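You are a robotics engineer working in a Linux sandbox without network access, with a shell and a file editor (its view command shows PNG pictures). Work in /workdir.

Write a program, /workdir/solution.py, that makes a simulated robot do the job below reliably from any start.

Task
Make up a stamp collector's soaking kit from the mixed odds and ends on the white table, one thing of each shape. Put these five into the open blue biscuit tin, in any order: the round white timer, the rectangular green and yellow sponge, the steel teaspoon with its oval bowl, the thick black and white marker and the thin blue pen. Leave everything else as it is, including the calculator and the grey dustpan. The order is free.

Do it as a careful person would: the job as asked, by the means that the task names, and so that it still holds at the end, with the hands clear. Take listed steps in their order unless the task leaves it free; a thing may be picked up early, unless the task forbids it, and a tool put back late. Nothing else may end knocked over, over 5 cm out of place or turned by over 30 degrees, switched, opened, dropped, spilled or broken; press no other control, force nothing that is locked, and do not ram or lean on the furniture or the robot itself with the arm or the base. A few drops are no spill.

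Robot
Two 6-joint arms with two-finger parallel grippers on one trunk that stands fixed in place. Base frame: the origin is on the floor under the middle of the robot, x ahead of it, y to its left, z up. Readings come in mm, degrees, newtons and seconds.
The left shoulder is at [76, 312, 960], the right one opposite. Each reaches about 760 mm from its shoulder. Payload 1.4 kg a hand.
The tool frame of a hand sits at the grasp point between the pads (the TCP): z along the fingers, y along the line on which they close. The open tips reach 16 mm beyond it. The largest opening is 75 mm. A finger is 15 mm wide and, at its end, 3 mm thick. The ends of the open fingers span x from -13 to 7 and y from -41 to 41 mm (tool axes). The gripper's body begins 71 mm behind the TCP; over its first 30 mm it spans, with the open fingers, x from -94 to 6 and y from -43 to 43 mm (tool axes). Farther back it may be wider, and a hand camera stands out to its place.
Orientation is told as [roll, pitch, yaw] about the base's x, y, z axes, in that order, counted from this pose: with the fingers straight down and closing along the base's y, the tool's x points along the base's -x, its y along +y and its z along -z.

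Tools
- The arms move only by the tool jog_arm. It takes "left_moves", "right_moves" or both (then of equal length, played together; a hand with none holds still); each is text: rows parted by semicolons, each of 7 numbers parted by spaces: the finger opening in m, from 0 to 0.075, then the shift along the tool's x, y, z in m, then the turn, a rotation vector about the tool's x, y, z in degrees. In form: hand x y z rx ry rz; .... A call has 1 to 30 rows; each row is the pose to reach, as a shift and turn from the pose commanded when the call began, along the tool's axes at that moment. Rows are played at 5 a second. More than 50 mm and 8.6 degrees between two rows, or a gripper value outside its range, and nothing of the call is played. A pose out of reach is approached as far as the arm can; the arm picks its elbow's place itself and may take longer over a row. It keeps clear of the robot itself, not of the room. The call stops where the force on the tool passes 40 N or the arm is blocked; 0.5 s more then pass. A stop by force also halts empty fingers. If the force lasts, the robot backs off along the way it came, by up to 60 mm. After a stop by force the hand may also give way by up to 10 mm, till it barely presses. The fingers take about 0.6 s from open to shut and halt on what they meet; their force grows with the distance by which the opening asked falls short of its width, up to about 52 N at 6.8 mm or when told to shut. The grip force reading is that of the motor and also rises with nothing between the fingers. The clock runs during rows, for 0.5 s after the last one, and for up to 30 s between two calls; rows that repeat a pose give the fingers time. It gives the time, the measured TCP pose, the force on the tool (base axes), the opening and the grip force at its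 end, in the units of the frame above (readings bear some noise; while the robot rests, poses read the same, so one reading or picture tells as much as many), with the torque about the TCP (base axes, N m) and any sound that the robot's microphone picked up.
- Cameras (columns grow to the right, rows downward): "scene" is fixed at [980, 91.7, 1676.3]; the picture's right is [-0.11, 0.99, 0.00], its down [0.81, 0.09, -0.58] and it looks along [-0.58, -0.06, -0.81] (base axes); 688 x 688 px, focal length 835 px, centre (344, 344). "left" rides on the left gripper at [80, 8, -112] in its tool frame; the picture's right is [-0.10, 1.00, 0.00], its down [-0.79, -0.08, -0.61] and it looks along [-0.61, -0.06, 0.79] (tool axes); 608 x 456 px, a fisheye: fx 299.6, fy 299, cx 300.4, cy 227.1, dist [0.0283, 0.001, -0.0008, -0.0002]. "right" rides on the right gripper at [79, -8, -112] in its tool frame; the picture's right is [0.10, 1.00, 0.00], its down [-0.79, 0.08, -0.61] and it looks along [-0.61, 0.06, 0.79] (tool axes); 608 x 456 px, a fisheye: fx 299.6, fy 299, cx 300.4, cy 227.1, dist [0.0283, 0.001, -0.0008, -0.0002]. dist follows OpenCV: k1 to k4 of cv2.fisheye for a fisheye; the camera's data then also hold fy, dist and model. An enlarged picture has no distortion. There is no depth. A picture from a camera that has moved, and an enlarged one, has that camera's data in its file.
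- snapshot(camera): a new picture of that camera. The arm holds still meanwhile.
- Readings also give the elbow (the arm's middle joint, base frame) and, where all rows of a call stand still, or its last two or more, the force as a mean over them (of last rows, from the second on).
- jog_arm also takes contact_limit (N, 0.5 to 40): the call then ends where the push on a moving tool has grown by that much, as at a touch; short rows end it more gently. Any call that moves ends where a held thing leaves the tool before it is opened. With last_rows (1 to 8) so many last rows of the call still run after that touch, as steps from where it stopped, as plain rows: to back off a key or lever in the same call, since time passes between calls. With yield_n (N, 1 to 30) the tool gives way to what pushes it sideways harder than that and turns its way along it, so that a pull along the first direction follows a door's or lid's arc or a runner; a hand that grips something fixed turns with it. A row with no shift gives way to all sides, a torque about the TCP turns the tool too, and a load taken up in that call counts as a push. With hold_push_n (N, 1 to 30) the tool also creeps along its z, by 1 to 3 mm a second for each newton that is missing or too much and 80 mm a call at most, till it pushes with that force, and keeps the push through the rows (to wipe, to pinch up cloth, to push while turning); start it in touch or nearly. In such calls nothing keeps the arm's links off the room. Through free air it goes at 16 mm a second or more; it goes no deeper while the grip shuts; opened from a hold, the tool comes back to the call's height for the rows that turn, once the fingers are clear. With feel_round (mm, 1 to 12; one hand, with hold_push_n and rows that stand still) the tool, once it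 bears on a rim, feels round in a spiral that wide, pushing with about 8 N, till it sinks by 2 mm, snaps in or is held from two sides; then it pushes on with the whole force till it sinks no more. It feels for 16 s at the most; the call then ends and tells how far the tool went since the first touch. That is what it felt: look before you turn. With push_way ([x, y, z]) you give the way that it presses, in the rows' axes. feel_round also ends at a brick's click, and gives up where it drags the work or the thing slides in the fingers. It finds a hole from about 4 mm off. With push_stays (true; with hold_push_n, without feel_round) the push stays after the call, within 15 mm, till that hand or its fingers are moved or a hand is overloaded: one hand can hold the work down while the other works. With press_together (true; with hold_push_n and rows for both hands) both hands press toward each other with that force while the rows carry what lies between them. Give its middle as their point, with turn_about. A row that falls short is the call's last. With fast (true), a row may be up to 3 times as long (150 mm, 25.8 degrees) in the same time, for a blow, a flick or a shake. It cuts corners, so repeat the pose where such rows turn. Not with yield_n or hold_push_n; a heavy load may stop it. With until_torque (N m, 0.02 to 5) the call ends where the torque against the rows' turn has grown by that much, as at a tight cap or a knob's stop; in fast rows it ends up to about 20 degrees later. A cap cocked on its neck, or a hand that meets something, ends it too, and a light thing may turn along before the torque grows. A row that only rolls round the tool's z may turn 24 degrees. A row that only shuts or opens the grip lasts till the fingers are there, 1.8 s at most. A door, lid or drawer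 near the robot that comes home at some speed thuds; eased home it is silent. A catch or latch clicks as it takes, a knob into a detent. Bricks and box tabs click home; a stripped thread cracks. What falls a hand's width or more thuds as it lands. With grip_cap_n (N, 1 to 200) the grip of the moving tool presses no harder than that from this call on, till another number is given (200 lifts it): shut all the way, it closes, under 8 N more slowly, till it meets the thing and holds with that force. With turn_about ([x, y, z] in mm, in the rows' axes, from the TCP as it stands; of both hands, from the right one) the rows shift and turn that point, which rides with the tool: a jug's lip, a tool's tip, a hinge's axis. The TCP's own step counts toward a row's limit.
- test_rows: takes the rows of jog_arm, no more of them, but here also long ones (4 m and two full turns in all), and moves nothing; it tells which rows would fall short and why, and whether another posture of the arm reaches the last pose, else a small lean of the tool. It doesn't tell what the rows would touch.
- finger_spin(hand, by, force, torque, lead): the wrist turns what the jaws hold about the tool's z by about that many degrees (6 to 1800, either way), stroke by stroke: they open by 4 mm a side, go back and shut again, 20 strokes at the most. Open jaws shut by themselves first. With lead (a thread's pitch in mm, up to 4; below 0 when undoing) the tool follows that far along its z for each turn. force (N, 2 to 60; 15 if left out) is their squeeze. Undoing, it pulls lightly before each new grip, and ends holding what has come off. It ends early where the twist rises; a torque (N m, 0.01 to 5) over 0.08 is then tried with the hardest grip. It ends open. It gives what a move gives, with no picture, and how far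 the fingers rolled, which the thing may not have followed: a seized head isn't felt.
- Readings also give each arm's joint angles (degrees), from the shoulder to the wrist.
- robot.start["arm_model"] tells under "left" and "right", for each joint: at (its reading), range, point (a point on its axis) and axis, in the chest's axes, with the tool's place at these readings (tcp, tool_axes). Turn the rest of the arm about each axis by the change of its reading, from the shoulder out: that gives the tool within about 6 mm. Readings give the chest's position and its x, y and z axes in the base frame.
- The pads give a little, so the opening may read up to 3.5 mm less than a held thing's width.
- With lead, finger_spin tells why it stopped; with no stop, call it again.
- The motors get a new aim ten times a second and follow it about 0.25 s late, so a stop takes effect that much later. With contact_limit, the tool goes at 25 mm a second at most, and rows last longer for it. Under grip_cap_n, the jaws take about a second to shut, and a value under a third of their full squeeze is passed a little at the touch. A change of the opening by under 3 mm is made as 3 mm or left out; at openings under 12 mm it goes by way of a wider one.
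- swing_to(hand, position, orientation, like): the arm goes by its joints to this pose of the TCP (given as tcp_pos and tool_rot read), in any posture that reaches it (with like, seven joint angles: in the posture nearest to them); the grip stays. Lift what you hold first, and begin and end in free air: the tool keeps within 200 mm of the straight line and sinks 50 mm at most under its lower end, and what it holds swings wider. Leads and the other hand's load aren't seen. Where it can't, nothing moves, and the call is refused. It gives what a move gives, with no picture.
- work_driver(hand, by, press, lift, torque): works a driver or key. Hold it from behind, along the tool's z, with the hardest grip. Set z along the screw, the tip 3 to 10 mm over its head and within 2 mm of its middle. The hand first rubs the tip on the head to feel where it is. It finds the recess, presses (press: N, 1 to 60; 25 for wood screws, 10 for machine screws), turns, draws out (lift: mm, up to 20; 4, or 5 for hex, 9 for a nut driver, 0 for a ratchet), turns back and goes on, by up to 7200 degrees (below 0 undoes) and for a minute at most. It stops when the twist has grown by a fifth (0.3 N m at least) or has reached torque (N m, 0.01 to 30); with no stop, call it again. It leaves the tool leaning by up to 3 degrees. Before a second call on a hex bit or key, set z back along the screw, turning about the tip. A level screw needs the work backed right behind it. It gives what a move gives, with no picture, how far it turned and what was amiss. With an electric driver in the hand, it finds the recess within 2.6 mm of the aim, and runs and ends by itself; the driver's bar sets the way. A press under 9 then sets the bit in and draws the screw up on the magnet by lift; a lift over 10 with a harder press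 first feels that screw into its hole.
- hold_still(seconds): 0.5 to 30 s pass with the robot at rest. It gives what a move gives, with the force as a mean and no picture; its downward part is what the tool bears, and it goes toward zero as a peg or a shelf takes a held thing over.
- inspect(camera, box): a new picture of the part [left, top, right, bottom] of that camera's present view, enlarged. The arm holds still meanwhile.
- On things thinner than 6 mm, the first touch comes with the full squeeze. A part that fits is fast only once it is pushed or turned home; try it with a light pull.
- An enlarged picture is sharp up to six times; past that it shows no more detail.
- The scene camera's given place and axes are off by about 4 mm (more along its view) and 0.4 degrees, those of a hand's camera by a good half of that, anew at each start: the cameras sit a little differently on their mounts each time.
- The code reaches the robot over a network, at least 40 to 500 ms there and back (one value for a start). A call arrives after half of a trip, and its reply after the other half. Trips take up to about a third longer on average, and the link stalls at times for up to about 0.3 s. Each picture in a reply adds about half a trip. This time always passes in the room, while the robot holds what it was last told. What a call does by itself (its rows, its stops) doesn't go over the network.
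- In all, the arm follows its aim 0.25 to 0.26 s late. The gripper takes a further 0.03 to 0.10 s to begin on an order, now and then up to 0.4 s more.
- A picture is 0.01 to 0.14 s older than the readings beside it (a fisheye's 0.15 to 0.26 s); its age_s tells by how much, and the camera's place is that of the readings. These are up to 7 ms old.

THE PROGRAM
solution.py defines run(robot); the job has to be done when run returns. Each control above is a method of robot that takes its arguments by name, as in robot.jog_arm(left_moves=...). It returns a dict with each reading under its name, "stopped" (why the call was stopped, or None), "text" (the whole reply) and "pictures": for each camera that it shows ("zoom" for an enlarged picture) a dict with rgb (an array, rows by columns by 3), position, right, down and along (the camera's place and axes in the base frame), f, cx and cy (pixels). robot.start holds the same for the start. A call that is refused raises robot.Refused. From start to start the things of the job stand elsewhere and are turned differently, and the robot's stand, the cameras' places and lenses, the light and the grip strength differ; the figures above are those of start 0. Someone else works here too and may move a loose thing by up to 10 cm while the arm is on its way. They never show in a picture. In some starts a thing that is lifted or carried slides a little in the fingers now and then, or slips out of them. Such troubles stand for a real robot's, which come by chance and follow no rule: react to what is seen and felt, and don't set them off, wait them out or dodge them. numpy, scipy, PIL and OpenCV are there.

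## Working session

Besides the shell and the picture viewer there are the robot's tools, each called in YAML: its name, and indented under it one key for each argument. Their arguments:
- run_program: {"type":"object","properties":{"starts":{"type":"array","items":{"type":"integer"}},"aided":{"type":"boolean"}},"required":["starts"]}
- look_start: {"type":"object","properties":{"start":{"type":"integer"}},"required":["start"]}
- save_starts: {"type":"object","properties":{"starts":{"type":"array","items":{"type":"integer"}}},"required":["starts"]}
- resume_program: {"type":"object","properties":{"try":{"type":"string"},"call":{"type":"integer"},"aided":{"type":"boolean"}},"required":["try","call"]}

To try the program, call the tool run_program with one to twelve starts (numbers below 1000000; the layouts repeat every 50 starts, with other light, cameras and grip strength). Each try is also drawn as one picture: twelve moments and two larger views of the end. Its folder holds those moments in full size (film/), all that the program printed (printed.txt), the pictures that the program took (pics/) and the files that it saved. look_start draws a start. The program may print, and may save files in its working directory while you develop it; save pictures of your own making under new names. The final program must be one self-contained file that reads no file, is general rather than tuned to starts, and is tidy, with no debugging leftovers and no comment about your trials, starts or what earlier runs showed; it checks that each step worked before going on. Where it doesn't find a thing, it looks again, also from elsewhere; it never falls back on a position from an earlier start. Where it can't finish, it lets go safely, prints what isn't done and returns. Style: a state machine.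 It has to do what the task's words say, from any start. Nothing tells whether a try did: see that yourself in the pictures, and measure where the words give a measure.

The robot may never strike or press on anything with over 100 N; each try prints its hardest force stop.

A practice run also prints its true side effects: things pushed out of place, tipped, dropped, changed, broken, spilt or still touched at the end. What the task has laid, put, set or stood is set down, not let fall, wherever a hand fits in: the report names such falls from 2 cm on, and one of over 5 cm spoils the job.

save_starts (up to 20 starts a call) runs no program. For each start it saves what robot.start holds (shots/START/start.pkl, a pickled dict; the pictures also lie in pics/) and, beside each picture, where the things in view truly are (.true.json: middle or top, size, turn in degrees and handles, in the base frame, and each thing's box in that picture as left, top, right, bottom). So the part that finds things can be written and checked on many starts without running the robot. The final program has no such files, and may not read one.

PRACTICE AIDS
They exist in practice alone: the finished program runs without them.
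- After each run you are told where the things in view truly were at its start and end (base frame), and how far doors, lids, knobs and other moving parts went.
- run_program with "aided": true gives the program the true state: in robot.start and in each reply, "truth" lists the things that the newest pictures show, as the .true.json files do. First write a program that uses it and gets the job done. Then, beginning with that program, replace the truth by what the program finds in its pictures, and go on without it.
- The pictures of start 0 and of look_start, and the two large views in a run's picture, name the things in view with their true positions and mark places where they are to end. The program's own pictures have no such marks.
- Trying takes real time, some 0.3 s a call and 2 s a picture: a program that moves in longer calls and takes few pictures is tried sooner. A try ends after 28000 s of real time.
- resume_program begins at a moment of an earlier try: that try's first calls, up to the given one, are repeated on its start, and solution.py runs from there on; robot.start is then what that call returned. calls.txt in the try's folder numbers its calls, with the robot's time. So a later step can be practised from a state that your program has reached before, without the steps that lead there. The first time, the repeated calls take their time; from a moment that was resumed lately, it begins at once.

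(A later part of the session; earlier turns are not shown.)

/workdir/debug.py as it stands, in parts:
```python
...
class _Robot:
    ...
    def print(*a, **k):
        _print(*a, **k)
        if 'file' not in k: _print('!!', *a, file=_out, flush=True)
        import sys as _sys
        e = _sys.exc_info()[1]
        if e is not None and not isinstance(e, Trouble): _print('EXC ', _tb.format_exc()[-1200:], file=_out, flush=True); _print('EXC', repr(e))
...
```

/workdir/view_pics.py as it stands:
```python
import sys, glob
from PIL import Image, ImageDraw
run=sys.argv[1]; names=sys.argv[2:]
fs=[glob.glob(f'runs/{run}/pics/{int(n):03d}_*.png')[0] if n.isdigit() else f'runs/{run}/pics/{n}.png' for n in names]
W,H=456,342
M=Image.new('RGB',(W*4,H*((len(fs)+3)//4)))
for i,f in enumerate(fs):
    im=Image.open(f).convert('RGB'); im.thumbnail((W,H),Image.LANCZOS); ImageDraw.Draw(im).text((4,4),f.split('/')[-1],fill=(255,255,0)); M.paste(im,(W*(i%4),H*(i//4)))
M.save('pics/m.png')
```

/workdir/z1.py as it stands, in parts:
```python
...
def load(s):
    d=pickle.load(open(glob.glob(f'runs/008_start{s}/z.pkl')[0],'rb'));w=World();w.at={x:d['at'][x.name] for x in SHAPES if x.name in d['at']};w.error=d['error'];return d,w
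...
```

View /workdir/pics/m.png

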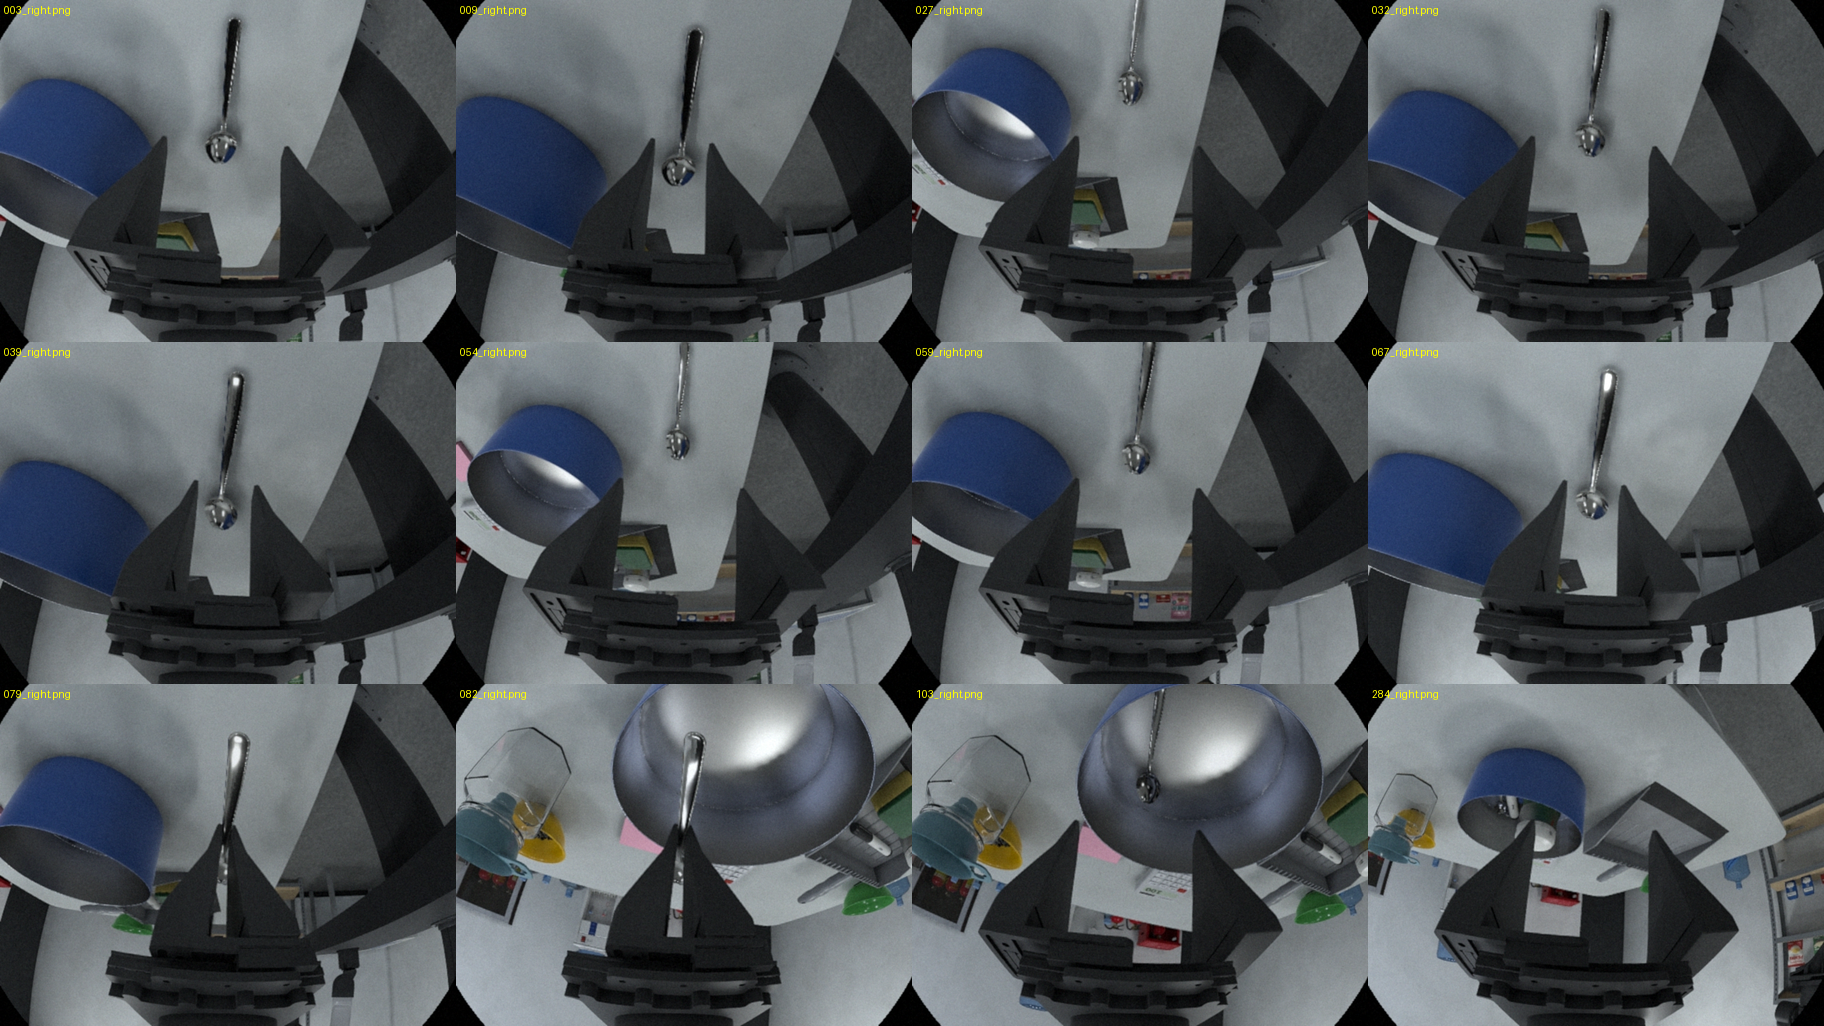

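```bash
cd /workdir && sed -n 450,865p solution.py
```

```text
FULL_OPENING = 75.0
PAD = np.array([0.0, 0.0, 8.0])
WRIST = np.array([[-44.0, 0.0, -166.5]])
MOTOR = grid((-72, -16), (-30, 30), (-190, -84))


def finger_edge(gap, side, slanted, outer):
    """One of the four long edges of a finger, from its tip to its root."""
    z, edge, thickness = FINGER.T
    return np.c_[np.where(slanted, edge, FINGER_BACK), side * (gap / 2 + outer * thickness), z]


def finger_edges(gap, side):
    return np.array([finger_edge(gap, side, slanted, outer) for slanted in (0, 1) for outer in (0, 1)])


def fingertips(gap):
    return np.vstack([finger_edges(gap, side)[:, 0] for side in (-1, 1)])


def hand_bodies(gap):
    """The convex parts of a hand that its own camera sees."""
    pieces = [finger_edges(gap, side)[:, i:i + 2].reshape(-1, 3) for side in (-1, 1) for i in range(len(FINGER) - 1)]
    cuts = np.linspace(-1, 1, 6) * max(gap / 2 + 25, 45)
    return pieces + [grid((-96, 7), cuts[i:i + 2], (-84, -63)) for i in range(5)] + [MOTOR]


def hand_points(gap):
    """Points on the edges by which a hand could touch something, and on the line between its fingertips."""
    fingers = [wire(edge, 6.0) for side in (-1, 1) for edge in finger_edges(gap, side)]
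    fingers.append(wire(np.array([(0, -gap / 2, FINGER[0, 0]), (0, gap / 2, FINGER[0, 0])]), 3.0))
    rims = [wire(np.array([(-94, -43, z), (7, -43, z), (7, 43, z), (-94, 43, z), (-94, -43, z)]), 9.0)
            for z in (-62, -84)]
    stalk = grid(range(-16, 75, 9), (-14, 14), (-113,))
    camera = grid((70, 80, 90, 101), (-23, 0, 23), (-135, -120, -104))
    return np.vstack(fingers + rims + [stalk, camera, MOTOR, lathe((70, 0))[::4] + WRIST])


def finger_offset(view, gap):
    """How far the fingers lie from where a view in tool axes expects them."""
    points, normals = [], []
    for side in (-1, 1):
        corners = np.vstack([finger_edge(gap, side, 0, 1)[6::-1], finger_edge(gap, side, 0, 0)[:1],
                             finger_edge(gap, side, 1, 0)[:5]])
        steps = np.repeat(np.diff(corners, axis=0), 4, axis=0)
        points.append(np.repeat(corners[:-1], 4, axis=0) + steps * (np.arange(len(steps))[:, None] % 4 + 0.5) / 4)
        normals.append(side * unit(np.cross(points[-1] - view.eye, steps)))
    points, normals, offset = np.vstack(points), np.vstack(normals), np.zeros(3)
    for reach in (7.0, 6.0, 4.0, 3.0, 2.0, 1.5):
        gaps, strength, seen = edges(view, Outline(Part(None, "finger", 1.0), points + offset, normals), reach)
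        weights = ramp(strength, 0.3, 0.6) * seen / (1 + (3 * gaps / reach) ** 2)
        weighted = normals.T * weights
        offset += np.linalg.solve(weighted @ normals + 0.06 * np.eye(3), weighted @ gaps - 0.06 * offset)
    return offset


# ---------------------------------------------------------------- the arms' reach

SHOULDERS = {"left": np.array([60.0, 300.0, 960.0]), "right": np.array([60.0, -300.0, 960.0])}
SHOULDER_OFFSET, UPPER_ARM, FOREARM, WRIST_LINK = 20.0, 264.0, 252.0, 73.7


def bearing(side, point):
    return np.degrees(np.arctan2(point[..., 1] - SHOULDERS[side][1], point[..., 0] - SHOULDERS[side][0]))


def posture(side, tool):
    """The wrist's bearing, distance and height from the shoulder, then the hand's tilt, side lean and roll."""
    wrist = apply(tool, WRIST)[..., 0, :]
    azimuth, offset = bearing(side, wrist), wrist - SHOULDERS[side]
    angles = Rotation.from_matrix(turn("z", -azimuth) @ tool[..., :3, :3] @ FINGERS_DOWN).as_euler("YXZ", degrees=True)
    place = np.stack([azimuth, np.hypot(offset[..., 0], offset[..., 1]), offset[..., 2]], -1)
    return np.concatenate([place, angles * [-1, 1, 1]], -1)


def tool_in(side, postures):
    azimuth, distance, height = np.moveaxis(postures[..., :3], -1, 0)
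    around = turn("z", azimuth)
    rotation = around @ turn("YXZ", postures[..., 3:] * [-1, 1, 1]) @ FINGERS_DOWN
    wrist = SHOULDERS[side] + distance[..., None] * around[..., 0] + height[..., None] * UP
    return pose(rotation, wrist - rotation @ WRIST[0])


def slack(side, tool):
    """Roughly how many mm a pose lies inside the arm's reach and joint ranges."""
    _, distance, height, tilt, lean, roll = np.moveaxis(posture(side, tool), -1, 0)
    out = distance - SHOULDER_OFFSET - WRIST_LINK * np.sin(np.radians(tilt))
    up = height + WRIST_LINK * np.cos(np.radians(tilt))
    span = np.hypot(out, up)
    bend = np.arccos(np.clip((FOREARM ** 2 + span ** 2 - UPPER_ARM ** 2) / (2 * FOREARM * span), -1, 1))
    wrist_angle = 76 + np.degrees(np.arctan2(up, out) - bend) - tilt
    return np.min([UPPER_ARM + FOREARM - 4 - span, out - 150,
                   3 * (87 - wrist_angle), 3 * (80 - abs(lean)), 3 * (116 - abs(roll))], axis=0)


def drawn_in(side, postures):
    """The postures with the wrist brought nearer to the shoulder where it is out of reach."""
    postures = postures.copy()
    for _ in range(3):
        beyond = np.clip(3 - slack(side, tool_in(side, postures)), 0, 15)
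        postures[..., 1] -= beyond * (postures[..., 1] > 350)
    return postures


# ---------------------------------------------------------------- keeping track of the table

KIT = (SPOON, PEN, SPONGE, MARKER, TIMER)
BULKY = (SPONGE, TIMER)  # they may lie on top of the others
LANDMARKS = (TIN, SPONGE, TIMER, MARKER, PEN, PAN, SPOON)  # the surest first
SHAPES = (FUNNEL, *LANDMARKS)
MOUTH = TIN.parts[0].points
TIN_RADIUS, TIN_FLOOR, PAN_FLOOR = 95.0, 4.0, 3.5
MAP_CELL = 4.0

# Standard deviations of twists (three angles, three shifts).
ERROR_AT_START = {"left": (3.5, 3.5, 3, 5, 5, 5), "right": (3.5, 3.5, 3, 5, 5, 5), "scene": (0.4, 0.4, 0.4, 5, 5, 7)}
ERROR_PER_ROW = np.array([0.3, 0.3, 0.25, 1.2, 1.2, 1.2])
SIGHTING_NOISE = np.array([0.4, 0.4, 0.4, 0.6, 0.6, 0.8])
NEWLY_FOUND = np.array([1.0, 1.0, 30, 40, 40, 1.2])
SEARCH_SPREAD = np.array([1.5, 1.5, 20, 20, 20, 1.5])
JUST_LAID = np.array([3.0, 3.0, 8, 8, 8, 2.5])
JOSTLED = np.array([0.0, 0.0, 2, 8, 8, 0])
ON_A_HEAP = np.array([5.0, 5.0, 20, 20, 20, 6.0])
KEPT_LEVEL = {PAN: np.array([0.15, 0.15, 1, 1, 1, 1])}  # tilted, its outline would also suit its own rim
CERTAIN = 0.8  # a match that needs no closer look
GRAZING = 0.4  # the sine of the slope of view below which any edge would do for a spoon

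# A picture with the told pose of what carries its camera, the camera's pose on that, and the camera's way to take one.
Shot = namedtuple("Shot", "camera view told mount take")


def square(at, reach):
    """The corners of an area around a pose."""
    return at[:2, 3] + [[-reach], [reach]]


def spin_range(shape, middle=0.0, reach=180.0):
    """The turns about z at which a shape is looked for."""
    if not shape.period:
        return [middle]
    reach = min(reach, shape.period / 2)
    return middle + np.arange(-np.floor(reach / 6), np.floor(reach / 6) + 1) * 6


class World:
    """A Kalman filter over the things' poses and the errors of the arms' readings and of the scene camera.

    An arm's error is a twist of its hand, in axes that turn with the arm.
    """

    def __init__(self):
        self.at = {}
        self.form = {thing: thing for thing in SHAPES}  # the way up that each thing lies
        self.touched = set()                            # the things that may have tipped over or fallen
        self.failed_grips = []                          # the poses of the hand
        self.error = {camera: np.zeros(6) for camera in ERROR_AT_START}
        self.slot = {key: slice(6 * i, 6 * i + 6) for i, key in enumerate((*SHAPES, *self.error))}
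        self.covariance = np.zeros((6 * len(self.slot),) * 2)
        for camera, spread in ERROR_AT_START.items():
            self.loosen(camera, spread)
        self.map_size = np.ceil((WORK_AREA[1] - WORK_AREA[0]) / MAP_CELL).astype(int)
        self.bare = np.zeros(self.map_size, bool)

    def loosen(self, key, spread):
        self.covariance[self.slot[key], self.slot[key]] += np.diag(np.square(spread))

    def put(self, thing, at, spread):
        self.at[thing] = at
        self.covariance[self.slot[thing], :] = self.covariance[:, self.slot[thing]] = 0.0
        self.loosen(thing, spread)

    def in_tin(self, point):
        return TIN in self.at and np.linalg.norm(point[:2] - self.at[TIN][:2, 3]) < TIN_RADIUS

    def packed(self, thing):
        return thing in KIT and thing in self.at and self.in_tin(self.at[thing][:3, 3])

    def contents(self):
        return [thing for thing in KIT if self.packed(thing)]

    def floor(self, point):
        """The height of what a thing of the kit would lie on at a point."""
        if self.in_tin(point):
            return TABLE + TIN_FLOOR
        if PAN in self.at:
            x, y, _ = apply(inverse(self.at[PAN]), point[None])[0]
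            if -153 < x < 62 and abs(y) < 122:
                return TABLE + PAN_FLOOR * ramp(x, -153, -125)
        return TABLE

    # -- readings and true poses

    @staticmethod
    def error_axes(camera, told):
        if camera == "scene":
            return np.eye(6)
        return np.kron(np.eye(2), turn("z", bearing(camera, apply(told, WRIST)[..., 0, :])))

    def corrected(self, camera, told):
        """The true pose of a hand or of the scene camera."""
        return nudged(told, self.error_axes(camera, told) @ self.error[camera])

    def as_read(self, side, tool):
        """The reading at which a hand truly has a pose."""
        told = tool
        for _ in range(2):
            told = nudged(tool, -self.error_axes(side, told) @ self.error[side])
        return told

    def slack(self, side, tool):
        return slack(side, self.as_read(side, tool))

    # -- the filter

    def sensitivity(self, shot, thing):
        """How the state moves the pose at which a thing appears in a shot."""
        carried = np.eye(6)
        carried[3:, :3] = np.radians(np.cross(np.eye(3), self.at[thing][:3, 3] - shot.told[:3, 3]).T)
        rows = np.zeros((6, len(self.covariance)))
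        rows[:, self.slot[thing]] = np.eye(6)
        rows[:, self.slot[shot.camera]] = -carried @ self.error_axes(shot.camera, shot.told)
        return rows

    def absorb(self, shot, thing, sighting, gate=np.inf):
        """Updates the state by a sighting, unless it is too unlikely."""
        q, rows = np.linalg.qr(sighting.rows)
        surprise = q.T @ sighting.gaps - rows @ twist_between(sighting.pose, self.at[thing])
        model = rows @ self.sensitivity(shot, thing)
        expected = model @ self.covariance @ model.T + rows * SIGHTING_NOISE ** 2 @ rows.T + np.eye(len(rows))
        if surprise @ np.linalg.solve(expected, surprise) > gate:
            return False
        gain = np.linalg.solve(expected, model @ self.covariance).T
        step = gain @ surprise
        self.covariance -= gain @ expected @ gain.T
        for key in self.at:
            self.at[key] = nudged(self.at[key], step[self.slot[key]])
        for key in self.error:
            self.error[key] += step[self.slot[key]]
        return True

    def relocate(self, shot, thing, form, sighting):
        """Starts afresh with a thing that is new or has been moved; what is in the tin goes with the tin."""
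        position = sighting.pose[:3, 3]
        if thing is TIN and TIN in self.at:
            shift = (position - self.at[TIN][:3, 3]) * [1, 1, 0]
            for content in self.contents():
                self.put(content, shifted(self.at[content], shift), JUST_LAID)
        if thing in KIT and self.in_tin(position):
            self.put(thing, sighting.pose, ON_A_HEAP)
        else:
            height = self.floor(position) if thing in KIT else TABLE
            level = flat_pose(*position[:2], height, yaw_of(sighting.pose))
            self.put(thing, level, NEWLY_FOUND * KEPT_LEVEL.get(thing, 1))
        self.form[thing] = form
        self.absorb(shot, thing, sighting)

    # -- finding things in a shot

    def view_of(self, shot):
        return shot.view.seen_from(self.corrected(shot.camera, shot.told) @ shot.mount)

    def view_toward(self, shot, thing):
        """The view with what stands in front of a known thing masked out."""
        view = self.view_of(shot)
        distance = np.linalg.norm(self.at[thing][:3, 3] - view.eye)
        if self.packed(thing):
            view.open *= view.cover(apply(self.at[TIN], MOUTH), 1)
        for other in {TIN, *BULKY} & set(self.at) - {thing}:
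            nested = TIN in (thing, other) and (self.packed(thing) or self.packed(other))
            if not nested and np.linalg.norm(self.at[other][:3, 3] - view.eye) < distance:
                view.block(self.form[other].points(self.at[other]), 2)
        return view

    def guesses(self, shot, view, thing, reversible):
        """Likely apparent poses of a known thing, each with the spread that is left about it."""
        at, form, model = self.at[thing], self.form[thing], self.sensitivity(shot, thing)
        doubt = model @ self.covariance @ model.T + np.diag(SIGHTING_NOISE ** 2)
        ray = at[:3, 3] - view.eye
        level = np.c_[np.zeros((3, 2)), [0, 0, 1], np.eye(3, 2) * [[1], [1], [0]], np.r_[-ray[:2] / ray[2], 0]]
        level = level if form.period else level[:2]
        expected = level @ doubt @ level.T
        gain = np.linalg.solve(expected + 2 * np.eye(len(level)), level @ doubt).T
        spread = 2 * np.sqrt(np.diag(doubt))
        yield at, spread
        if reversible and form in (PEN, MARKER):
            yield at @ flat_pose(2 * form.parts[0].points[:, 0].mean(), 0.0, 0.0, 180), spread
        reach = 3 * np.sqrt(np.diag(expected)[:2, None].T) + 8
        for found in candidates(view, form, at[:2, 3] + [[-1], [1]] * reach, at[2, 3],
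                                spin_range(form, yaw_of(at), 1.5 * spread[2]))[:2]:
            offset = np.r_[found[:2, 3] - at[:2, 3], wrapped(yaw_of(found) - yaw_of(at))]
            yield nudged(at, gain @ offset[:len(level)]), spread

    def hangs(self, shot, thing, tips):
        """Whether a thing appears lifted and against one of the fingertips, rather than where it lay."""
        view, at, form = self.view_toward(shot, thing), self.at[thing], self.form[thing]
        lift = tips[:, 2].min() + PAD[2] - at[2, 3] - form.size[2]
        guesses = shifted(at, grid((-6, 6), (-6, 6), (0, lift)))
        best = max((fit(view, form, guess, ON_A_HEAP) for guess in guesses), key=lambda s: s.merit)
        touching = view.read(view.cover(form.points(best.pose), 14), view.project(tips)[None]).any()
        return touching and best.beats(0.8 * form.sure) and best.pose[2, 3] - at[2, 3] > 0.55 * lift

    def track(self, shot, thing, may_have_moved):
        """Looks for a thing near where it should be, and tells whether it is there."""
        view, at, form = self.view_toward(shot, thing), self.at[thing], self.form[thing]
        border = np.vstack([outline.points for outline in outlines(form, at, view.eye, 6.0)])
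        if view.read(view.open, view.project(border)[None]).mean() < 0.25 or view.pixel_size(at[:3, 3]) > 2.2:
            return False
        guesses = self.guesses(shot, view, thing, may_have_moved)
        best = max((fit(view, form, *guess) for guess in guesses), key=lambda s: s.merit)
        if best.beats(0.8 * form.sure) and self.absorb(shot, thing, best, gate=35.0):
            return True
        if not best.beats(max(form.sure, 0.65)):
            return False
        self.loosen(shot.camera, ERROR_AT_START[shot.camera])  # it may be the camera that has moved
        if may_have_moved:
            self.relocate(shot, thing, form, best)
        return may_have_moved

    def hunches(self, shot, thing, forms, area, inside, margin):
        """The likeliest forms and sightings of a thing all over an area, inside the tin or outside it."""
        view = self.view_of(shot)
        if inside:
            view.open *= view.cover(apply(self.at[TIN], MOUTH), 1)
        for other, at in self.at.items():
            nested = (other is TIN and inside) or (thing is TIN and self.packed(other))
            see_into = other is PAN and thing is not SPOON  # the pan's bright edges look like a spoon's handle
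            beneath = inside and thing in BULKY and other in KIT and other not in BULKY
            if other is not thing and not (nested or see_into or beneath):
                for part in self.form[other].parts:
                    view.block(apply(at, part.points), 1)
            if other is FUNNEL and thing is SPOON:  # glass glints like steel
                view.block(apply(at, JAR), 1)
        found, spread = [], ON_A_HEAP if inside else SEARCH_SPREAD * KEPT_LEVEL.get(thing, 1)
        for form in forms:
            for at in candidates(view, form, area, TABLE + inside * TIN_FLOOR, spin_range(form))[:6]:
                if thing in KIT:
                    at = shifted(at, (self.floor(at[:3, 3]) - at[2, 3]) * UP)
                sighting = fit(view, form, fit(view, form, at, spread).pose, spread)
                where = sighting.pose[:3, 3]
                in_place = thing not in KIT or self.in_tin(where) == inside
                clear = view.pixel_size(where) < 2.0 and view.shows(form.parts[0].points, sighting.pose) > 0.3
                flattened = thing is SPOON and unit(view.eye - where)[2] < GRAZING
                if in_place and clear and not flattened and sighting.beats(form.sure + margin):
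                    found.append((form, sighting))
        return sorted(found, key=lambda item: 0.7 * item[0].sure - item[1].merit)

    def search(self, shot, thing, area, inside):
        """Looks for a thing inside or outside the tin, enlarging what is doubtful. Tells whether it was found."""
        unlikely = self.packed(thing) and not inside if thing in KIT else thing in self.at
        margin = 0.15 * unlikely
        forms = (thing, *OTHER_FORMS.get(thing, ())) if thing in self.touched else (thing,)
        for form, sighting in self.hunches(shot, thing, forms, area, inside, margin - 0.17)[:3]:
            source = shot
            if thing in KIT and sighting.match < CERTAIN + margin:
                source = shot.take(self.view_of(shot).box_around(form.points(sighting.pose)), shot.view.white)
                closer = self.hunches(source, thing, (form,), square(sighting.pose, 25), inside, margin)
                sighting = closer[0][1] if closer else None
            if sighting and sighting.beats(form.sure + margin):
                self.relocate(source, thing, form, sighting)
                return True
        return False

    def observe(self, shot, on_table=(), in_tin=()):
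        """Updates the known things by a shot and searches it for the named ones. Gives those that it shows."""
        named = (*on_table, *in_tin)
        seen = {thing for thing in LANDMARKS if thing in self.at and self.track(shot, thing, thing in named)}
        for thing in SHAPES:
            searches = []
            if thing in on_table and (thing not in seen or self.packed(thing)):
                if thing in self.at and not self.packed(thing):
                    searches.append((square(self.at[thing], 110), False))
                searches.append((WORK_AREA, False))
            if thing in in_tin and thing not in seen and TIN in self.at:
                searches.append((square(self.at[TIN], TIN_RADIUS), True))
            if any(self.search(shot, thing, area, inside) for area, inside in searches):
                seen.add(thing)
        if len(seen) >= 2 and TIN in self.at:
            self.note_bare_table(self.view_of(shot))
        return seen

    def take_away(self, thing):
        """Forgets where a thing lay. The gap that it made in the bare table closes."""
        cells = np.round((self.form[thing].points(self.at.pop(thing))[:, :2] - WORK_AREA[0]) / MAP_CELL)
        bare = self.bare.astype(np.uint8)
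        footprint = cv2.fillConvexPoly(np.zeros_like(bare), cv2.convexHull(cells[:, ::-1].astype(np.int32)), 1)
        self.bare |= (cv2.dilate(footprint, disc(5)) & cv2.morphologyEx(bare, cv2.MORPH_CLOSE, disc(8))) > 0

    def note_bare_table(self, view):
        spots = WORK_AREA[0] + MAP_CELL * grid(*map(range, self.map_size))
        points = np.c_[spots, np.full(len(spots), TABLE)].reshape(*self.map_size, 3)
        near = np.linalg.norm(points - view.eye, axis=2) < min(2.0 * view.picture["f"], 2.5 * (view.eye[2] - TABLE))
        light = near & (view.read(view.cues["table"][0] * view.open, view.project(points)) > 0.7)
        _, patches = cv2.connectedComponents(cv2.erode(light.astype(np.uint8), np.ones((3, 3))))
        beside_tin = np.linalg.norm(points[..., :2] - self.at[TIN][:2, 3], axis=2) < TIN_RADIUS + 50
        table = np.isin(patches, patches[beside_tin & (patches > 0)])
        self.bare |= cv2.dilate(table.astype(np.uint8), np.ones((3, 3))) > 0


def take_picture(robot, camera, box=None):
    if box:
        return robot.inspect(camera=camera, box=box)["pictures"]["zoom"]
    return robot.snapshot(camera=camera)["pictures"][camera]


class SceneCamera:
    def __init__(self, robot, world):
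        self.robot, self.world = robot, world

    def shot(self, box=None, white=None, picture=None):
        view = View(picture or take_picture(self.robot, "scene", box), white)
        return Shot("scene", view, view.camera, np.eye(4), self.shot)

    def look(self, on_table=(), in_tin=(), picture=None):
        return self.world.observe(self.shot(picture=picture), on_table, in_tin)
```

```bash
cd /workdir && sed -n 865,1122p solution.py; echo ------; grep -nE "open\(|pickle|truth|DEBUG|debug|imwrite|\.save\(|TODO|sleep" solution.py; awk 'length>120' solution.py | wc -l; python3 -m pyflakes solution.py 2>&1 | head; cmp solution.py runs/059_start808/solution.py && cmp solution.py runs/057_start750/solution.py && echo same
```

```text
# ---------------------------------------------------------------- planning grips and places

@dataclass(frozen=True)
class Handling:
    width: float     # where it is gripped
    gaps: tuple      # the finger gaps between which it is held
    openings: tuple  # of the fingers as they come down around it, the usual one first
    force: float     # of the squeeze, in N
    offsets: tuple   # grip points along its length, clear of steps such as a cap's edge
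    height: float    # of its long axis
    tips: float      # how high above its bottom the fingertips stay
    bank: float      # how far the hand may well lean along its closing line
    edge: float      # how far aside of its long axis it touches the ground when it leans
    spot: tuple      # its place in the tin, away from the shoulder and to the left
    leeway: float    # how far from that place it may well lie

    @property
    def release(self):
        return min(self.width + 13, FULL_OPENING)


FLAT_SPONGE = Handling(62, (20, 68), (75,), 7, (-26, 0, 26), 16, 7, 12, 31, (0, 28), 5)
HANDLING = {
    PEN: Handling(10, (3, 16), (34, 22), 30, (-32, -12, 0, 12, 32), 5, 0, 24, 0, (0, -26), 10),
    MARKER: Handling(17, (9, 24), (38, 28, 22), 30, (-36, -18, -1, 39), 8.5, 0, 28, 0, (0, -40), 10),
    SPOON: Handling(5, (1.2, 12), (34, 20), 30, (-26, -2), 8, 0, 12, 8, (0, -50), 10),
    SPONGE: FLAT_SPONGE,
    SPONGE_UPSIDE_DOWN: FLAT_SPONGE,
    SPONGE_ON_EDGE: Handling(30, (8, 36), (60, 46), 7, (-26, 0, 26), 42, 30, 12, 15, (0, 58), 10),
    TIMER: Handling(62, (52, 68), (75,), 30, (0,), 15, 6, 4, 31, (2, 28), 30),
    TIMER_ON_SIDE: Handling(62, (52, 68), (75,), 30, (-14,), 31, 18, 16, 0, (2, 28), 10),
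}
HIGHEST_FALL, HIGHEST_HEAP = 44.0, 57.0
PITCHES = (4, 10, 16, 22, 28, 34, 40, 46)
CORNER_BANK, CORNER_OPENING, CORNER_STANDOFF = 28, 29, 32
STEEP_BANK = 32  # beyond it the fingertips hardly get past the middle of a rod that lies free


class Grip(namedtuple("Grip", "cost side tool held opening standoff")):
    """The hand's pose, the gripped thing's pose in tool axes, and how far the hand comes in along its fingers."""

    @property
    def entry(self):
        """The pose to which the hand comes straight down."""
        return shifted(self.tool, -self.standoff * self.tool[:3, 2])


# at: where the thing comes to rest. fall: how far above that it is let go.
Place = namedtuple("Place", "cost tool at fall")
Move = namedtuple("Move", "grip to_tin")


def solid_pieces(shape):
    """Convex pieces of a thing that a hand or a carried thing could meet."""
    if shape is TIN:
        ring = lathe((TIN_RADIUS + 1, 85))
        return [np.array(pair) for pair in zip(ring, np.roll(ring, 1, axis=0))]
    if shape is PAN:
        wall = wire(np.array([(-153, 121, 3), (10, 121, 45), (61, 121, 45)]), 20.0)
        walls = [wall[i:i + 2] * (1, side, 1) for side in (-1, 1) for i in range(len(wall) - 1)]
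        return walls + [mirrored((48, 121, 46), (62, 121, 46)), PAN.parts[1].points]
    if shape is FUNNEL:
        return [JAR]
    if shape is PEN:
        return [rod(5, (-71, 2), (-58, 5), (71, 5))]
    return [part.points for part in shape.parts]


def underside(shape):
    """Points all over the bottom of a thing."""
    length, width, _ = shape.size
    if not shape.period:
        return lathe((width / 2, 0), (width / 3, 0), (width / 6, 0))[::3]
    if shape is SPOON:
        return np.vstack([grid(np.linspace(-70, 20, 12), (-3, 3), (0,)), lathe((14, 2), stretch=1.62, at=46)[::4]])
    return grid(np.linspace(-length / 2, length / 2, 14), np.linspace(-width / 2, width / 2, 2 + width // 12), (0,))


class Relief:
    """The height of everything known around a point."""

    def __init__(self, world, centre, reach, cell, without=None):
        self.corner, self.cell = np.asarray(centre[:2]) - reach, cell
        self.grown = {0: np.zeros((int(2 * reach / cell),) * 2, np.float32)}
        pieces = [apply(at, piece) for thing, at in world.at.items() if thing is not without
                  for piece in solid_pieces(world.form[thing])]
        for piece in sorted(pieces, key=lambda piece: piece[:, 2].max()):
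            cv2.fillConvexPoly(self.grown[0], cv2.convexHull(self.cells(piece)[:, ::-1].copy()), piece[:, 2].max())

    def cells(self, points):
        return np.round((points[..., :2] - self.corner) / self.cell).astype(np.int32)

    def heights(self, points, margin):
        """The height of the highest thing within a margin of each point."""
        if margin not in self.grown:
            self.grown[margin] = cv2.dilate(self.grown[0], disc(round(margin / self.cell)))
        cells = np.clip(self.cells(points), 0, len(self.grown[0]) - 1)
        return self.grown[margin][cells[..., 0], cells[..., 1]]

    def lift(self, points, margin):
        """How far each cloud of points has to rise to pass over everything with a margin."""
        return (self.heights(points, margin) - points[..., 2]).max(-1)


def reach_cost(slack_left):
    return np.where(slack_left < 0, np.inf, 4 * ramp(slack_left, 26, 0) ** 2)


def held_pose(shape, flip, pitch, offset):
    """Where a thing lies in a hand that grips it at a pitch, facing along it or (flipped) against it."""
    handling = HANDLING[shape]
    rotation = turn("ZY", np.stack(np.broadcast_arrays(flip, -np.asarray(pitch)), -1)) @ FINGERS_DOWN
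    position = np.multiply.outer(offset, (1.0, 0, 0)) - rotation @ PAD
    position[..., 2] = handling.tips - (rotation @ fingertips(0).T)[..., 2, :].min(-1)
    return inverse(pose(rotation, position))


def banked(shape, banks):
    """Rolls of a thing about its long axis."""
    axis = shifted(np.eye(4), HANDLING[shape].height * UP)
    return axis @ pose(turn("x", banks), np.zeros(3)) @ inverse(axis)


def grips(world, side, thing):
    """The ways in which a hand can grip a thing, the best first."""
    at, form = world.at[thing], world.form[thing]
    handling = HANDLING[form]
    steps = 2.2 * handling.bank // 4
    spins = (yaw_of(at),) if form.period else bearing(side, at[:3, 3]) + np.arange(-80, 100, 10)
    banks = 4 * np.arange(-steps, steps + 1)
    spin, flip, pitch, offset, bank = grid(spins, (0, 180), PITCHES, handling.offsets, banks).T
    held = held_pose(form, flip, pitch, offset)
    base = np.maximum(world.floor(at[:3, 3]), at[2, 3] - 3)
    leaning = flat_pose(*at[:2, 3], base, spin) @ banked(form, bank)
    tool = leaning @ inverse(held)
    rise = base + handling.tips - apply(tool, fingertips(handling.width))[..., 2].min(-1)
    tool = shifted(tool, leaning[:, :3, 2] * (rise / leaning[:, 2, 2])[:, None])

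    cost = reach_cost(world.slack(side, tool)) + 3 * (bank / max(handling.bank, 12)) ** 2 + (offset / 28) ** 2
    cost += ((pitch - 16) / 30) ** 2 + (posture(side, tool)[:, 5] / 110) ** 2
    failures = sum(np.linalg.norm(apply(tool - failed, WRIST), axis=(1, 2)) < 30 for failed in world.failed_grips)
    cost += np.maximum(failures - 1, 0)  # one failure may be chance
    relief, found = Relief(world, at[:3, 3], 280.0, 1.0, without=thing), []
    for opening, standoff in [(opening, 0) for opening in handling.openings] + [(CORNER_OPENING, CORNER_STANDOFF)]:
        hand = hand_points(opening)
        if standoff:  # into a corner the fingers feel their way
            hand = np.vstack([hand - standoff * UP, hand[hand[:, 2] < -standoff]])
            extra = np.where((abs(bank) >= CORNER_BANK) & (opening > handling.width), 2.0, np.inf)
        else:
            extra = np.where(abs(bank) <= 1.6 * handling.bank, 3.0 * (abs(bank) > STEEP_BANK), np.inf)
        usable = np.flatnonzero(np.isfinite(cost + extra))
        points = apply(tool[usable], hand)
        total = (cost + extra)[usable] + (handling.openings[0] - opening) / 6
        for margin, price in ((0, np.inf), (2, 4.0), (4, 3.0), (7, 1.5), (12, 0.7)):
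            total += np.where(relief.lift(points, margin) > 1 - margin / 2, price, 0.0)
        found += [Grip(c, side, tool[i], held[i], opening, standoff) for c, i in zip(total, usable) if np.isfinite(c)]
    return sorted(found, key=lambda grip: grip.cost)


def best_place(world, side, shape, held, poses, banks, cost, relief, opening):
    """Picks among level poses of a thing on a floor, with the hand's banks and the costs so far, and lifts it clear."""
    below = apply(poses, underside(shape))
    floor = poses[0, 2, 3]
    support = np.maximum(relief.heights(below, 0), floor)
    rest = (support - below[..., 2]).max(-1)
    lift = np.maximum(rest, relief.lift(below, 4))
    uneven = (support < support.max(-1, keepdims=True) - 4).mean(-1)
    cost = cost + rest / 25 + uneven * (30 if shape is TIMER else 2) + 1.2 * (relief.lift(below, 9) > lift + 20)
    settled = np.percentile(support, 30, axis=-1) - floor
    settled *= (shape.size[1] > 40) & (rest < HIGHEST_HEAP)  # else it may roll or topple off what is below it
    lift += HANDLING[shape].edge * abs(np.sin(np.radians(banks)))
    tool = shifted(poses, lift[:, None] * UP) @ banked(shape, banks) @ inverse(held)
    above = shifted(tool, (80 - lift[:, None]) * UP)
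    cost += reach_cost(np.minimum(world.slack(side, tool), world.slack(side, above) + 10))
    chosen = np.argsort(cost + (lift - settled) / 8)[:4000]
    poses, tool, cost, lift, settled = (values[chosen] for values in (poses, tool, cost, lift, settled))

    points = apply(tool, hand_points(opening))
    extra = np.maximum(np.maximum(relief.lift(points, 5), floor - 2 - points[..., 2].min(-1)), 0)
    fall = lift + extra - settled
    cost += fall / 10 + np.maximum(fall - 12, 0) / 2 + 1.5 * (relief.lift(points, 10) > extra + 10)
    cost[fall > HIGHEST_FALL] = np.inf
    i = np.argmin(cost)
    return Place(cost[i], shifted(tool[i], extra[i] * UP), shifted(poses[i], settled[i] * UP), fall[i])


def facing(held):
    """The turn about z from a held thing's length to the way that the hand points."""
    return yaw_of(inverse(held) @ pose(FINGERS_DOWN, np.zeros(3)))


def place_in_tin(world, side, shape, held, relief):
    handling, centre = HANDLING[shape], world.at[TIN][:3, 3]
    tin = flat_pose(*centre[:2], TABLE + TIN_FLOOR, bearing(side, centre))
    steps = np.arange(-66, 67, 4)
    x, y, swing, lean = grid(steps, steps, (-40, -24, -12, 0, 12, 24, 40), (0, 0.4, 0.7, 1)).T
    poses = flat_pose(x, y, 0.0, swing - facing(held))
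    outward = -np.sign(np.sum(poses[:, :2, 1] * poses[:, :2, 3], axis=1))
    banks = -outward * lean * handling.bank
    inside = np.linalg.norm(apply(poses, underside(shape))[..., :2], axis=-1).max(-1) < TIN_RADIUS - 4
    cost = np.hypot(x - handling.spot[0], y - handling.spot[1]) / handling.leeway
    cost += abs(swing) / (16 if shape.period else 60) + 0.8 * lean
    poses, banks, cost = tin @ poses[inside], banks[inside], cost[inside]
    return best_place(world, side, shape, held, poses, banks, cost, relief, handling.release)


def place_for_relay(world, side, shape, held, relief):
    """A place on the bare table from which the right hand can take a thing on to the tin."""
    centre = world.at[TIN][:3, 3]
    x, y, heading = grid(np.arange(320, 600, 12), np.arange(-320, 120, 14), np.arange(-180, 180, 12)).T
    poses = flat_pose(x, y, TABLE, heading)
    bare = cv2.distanceTransform(np.pad(world.bare[1:-1, 1:-1], 1).astype(np.uint8), cv2.DIST_L2, 3) * MAP_CELL
    cells = np.round((apply(poses, underside(shape)[::3])[..., :2] - WORK_AREA[0]) / MAP_CELL).astype(int)
    room = bare[np.clip(cells[..., 0], 0, len(bare) - 1), np.clip(cells[..., 1], 0, bare.shape[1] - 1)].min(-1)
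    poses, room = poses[room > 10], room[room > 10]
    if not len(poses):
        return Place(np.inf, None, None, 0.0)
    pitch = np.clip((np.linalg.norm(centre[:2] - SHOULDERS["right"][:2]) - 440) / 4.5, 16, 42)
    onward = []
    for flip in (0, 180):
        tool = poses @ inverse(held_pose(shape, flip, pitch, 0.0))
        crowded = relief.lift(apply(tool, hand_points(FULL_OPENING)[::4]), 14) > 0
        roll = posture("right", tool)[:, 5]
        onward.append(reach_cost(world.slack("right", tool) - 10) + (roll / 70) ** 2 + 6 * crowded)
    roll = posture(side, poses @ inverse(held))[:, 5]
    cost = np.min(onward, axis=0) + 5 * ramp(room, 50, 10) ** 2 + (roll / 110) ** 2
    cost += 2.5 * (shape is MARKER) * poses[:, 1, 0] ** 2  # lying along the table's near edge, it could roll over it
    return best_place(world, side, shape, held, poses, np.zeros(len(poses)), cost, relief, FULL_OPENING)


def plan_place(world, side, thing, held, to_tin):
    reach, cell, planner = (280.0, 1.0, place_in_tin) if to_tin else (460.0, 2.0, place_for_relay)
    relief = Relief(world, world.at[TIN][:3, 3], reach, cell, without=thing)
    return planner(world, side, world.form[thing], held, relief)


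def plan_move(world, thing, tin_allowed, relay_allowed):
    """The grip to use next, and whether it takes the thing to the tin or only to a relay place."""
    options = {side: grips(world, side, thing) for side in SHOULDERS}
    best, best_cost, tried = None, np.inf, set()
    for grip in options["right"] if tin_allowed else ():
        kind = np.round(grip.held[[0, 0, 2], [2, 3, 3]] if world.form[thing].period else abs(grip.held[0, 2:3]), 2)
        if tuple(kind) not in tried and grip.cost < best_cost:
            tried.add(tuple(kind))
            cost = grip.cost + plan_place(world, "right", thing, grip.held, True).cost
            if cost < best_cost:
                best, best_cost = Move(grip, True), cost
    best_cost = best.grip.cost - 3 if best else np.inf
    for grip in options["left"][:4] + options["right"][:3] if relay_allowed else ():
        if grip.cost < best_cost:
            cost = grip.cost + plan_place(world, grip.side, thing, grip.held, False).cost / 4
            if cost < best_cost:
                best, best_cost = Move(grip, False), cost
    return best


# ---------------------------------------------------------------- moving an arm
------
0
python3.13: No module named pyflakes
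same
```

```bash
cd /workdir && ls; ls shots 2>/dev/null | head -3; f=$(ls shots/*/pics/*scene*.true.json 2>/dev/null | head -1); echo $f; [ -n "$f" ] && python3 -c "
import json,sys
d=json.load(open('$f'))
for t in (d if isinstance(d,list) else d.get('things',d.values())): print(t)
"; ls start0/pics
```

```text
a.log
b.log
ba.pkl
ba.py
brief.sh
build.sh
cal2.py
crop.py
debug.py
debug_old.py
dev0.py
ends.py
errs.pkl
errs.py
exp_cling.py
exp_creep.py
final_043.py
final_048.py
final_055.py
final_057.py
fing.py
fing2.py
fing3.py
geo.py
geo2.py
handerr.py
lib.py
mk_marker_set.py
mk_pan_set.py
mk_resume.py
mk_spoon_crops.py
mk_spoon_set.py
mk_worlds.py
mont.py
p.py
p_h.py
p_tidy.py
patch.py
pics
replay.py
runs
s0.log
s1.log
sfalse_src.pkl
sfalse_src_bak_055.pkl
shots
solution.py
sp.py
spoonset0.pkl
spoonset1.pkl
src
src_bak_029
src_bak_032
src_bak_034
src_bak_042
src_bak_047
src_bak_053
src_bak_055
src_bak_056
src_v1
src_v2
src_v3
start0
stat_aim.py
stat_app.py
stat_bank.py
stat_edge.py
stat_held.py
stat_roll.py
strack_src.pkl
strack_src_bak_055.pkl
t.py
t1.py
t2.py
t3.py
t87.py
t_623.py
t_715.py
t_corner.py
t_edge.py
t_far.py
t_flip.py
t_fun.py
t_fun2.py
t_hover.py
t_marker.py
t_mcue.py
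t_mcue_rep.py
t_moved.py
t_moved.sh
t_mset.py
t_mview.py
t_mview2.py
t_pan.py
t_pan2.py
t_pan3.py
t_pan3.sh
t_panfit.py
t_pantilt.py
t_pen.py
t_pl.py
t_sblend.py
t_sedge.py
t_sedge2.py
t_sedge3.py
t_sfalse.py
t_skew.py
t_smodel.py
t_snag.py
t_sset.py
t_strack.py
t_strack_rep.py
t_sweep.py
t_var.sh
t_wall.py
tab.py
test_false.py
test_held.py
test_held2.py
test_held3.py
test_plan.py
test_scene.py
test_spoon.py
test_world.py
truecam.py
v1.py
v2.py
v3.py
v4.py
view_pics.py
worlds0.pkl
worlds1.pkl
x_bank.py
x_fun.py
x_stop.py
x_stop2.py
x_stop3.py
z1.py
z2.py
0
1
10
shots/0/pics/000_scene.true.json
{'name': 'kitchen timer', 'centre': [510.0, 280.0, 771.0], 'size': [62.0, 62.0, 34.0], 'yaw': -90.0, 'tilt': 0, 'foot_top_z': [754.0, 789.0], 'box': [518, 468, 573, 510]}
{'name': 'biscuit tin', 'top': [603.0, -73.0, 754.0], 'size': [143.0, 143.0], 'yaw': -7.0}
{'name': 'sponge', 'centre': [493.0, 175.0, 770.0], 'corners': [[523.0, 130.0, 783.0], [523.0, 220.0, 783.0], [462.0, 219.0, 758.0], [463.0, 130.0, 758.0]], 'top_z': 786.0, 'box': [417, 428, 499, 492]}
{'name': 'marker pen', 'centre': [570.0, 220.0, 763.0], 'size': [135.0, 20.0, 18.0], 'yaw': -90.0, 'tilt': 1, 'foot_top_z': [753.0, 772.0], 'box': [436, 512, 555, 541]}
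{'name': 'teaspoon', 'centre': [418.0, -23.0, 757.0], 'size': [140.0, 29.0, 14.0], 'yaw': -89.0, 'tilt': 0, 'foot_top_z': [750.0, 764.0], 'handles': [[417.0, -4.0, 757.0]], 'box': [251, 386, 359, 408]}
{'name': 'pen', 'centre': [396.0, -262.0, 755.0], 'size': [142.0, 12.0, 10.0], 'yaw': -35.0, 'tilt': 0, 'foot_top_z': [750.0, 760.0], 'box': [87, 337, 170, 405]}
{'name': 'dial', 'centre': [510.0, 280.0, 802.0], 'moves': 'turns', 'axis': [-0.01, 0.0, -1.0], 'pivot': [510.0, 280.0, 793.0], 'now': 0.0, 'shut_open': [0.0, 355.0], 'box': [523, 444, 579, 499]}
{'name': 'biscuit tin', 'centre': [603.0, -73.0, 792.0], 'size': [196.0, 196.0, 85.0], 'yaw': -7.0, 'tilt': 0, 'foot_top_z': [750.0, 835.0], 'box': [143, 423, 325, 615]}
000_left.json
000_left.png
000_right.json
000_right.png
000_scene.json
000_scene.png
```

```bash
cd /workdir && ls runs/059_start808/film; python3 view_pics.py 059_start808 $(ls runs/059_start808/pics | grep png | grep right | tail -4 | cut -c1-3)
```

```text
00_0s.png
01_28s.png
02_52s.png
03_69s.png
04_91s.png
05_119s.png
06_157s.png
07_195s.png
08_244s.png
09_288s.png
10_357s.png
11_409s.png
```

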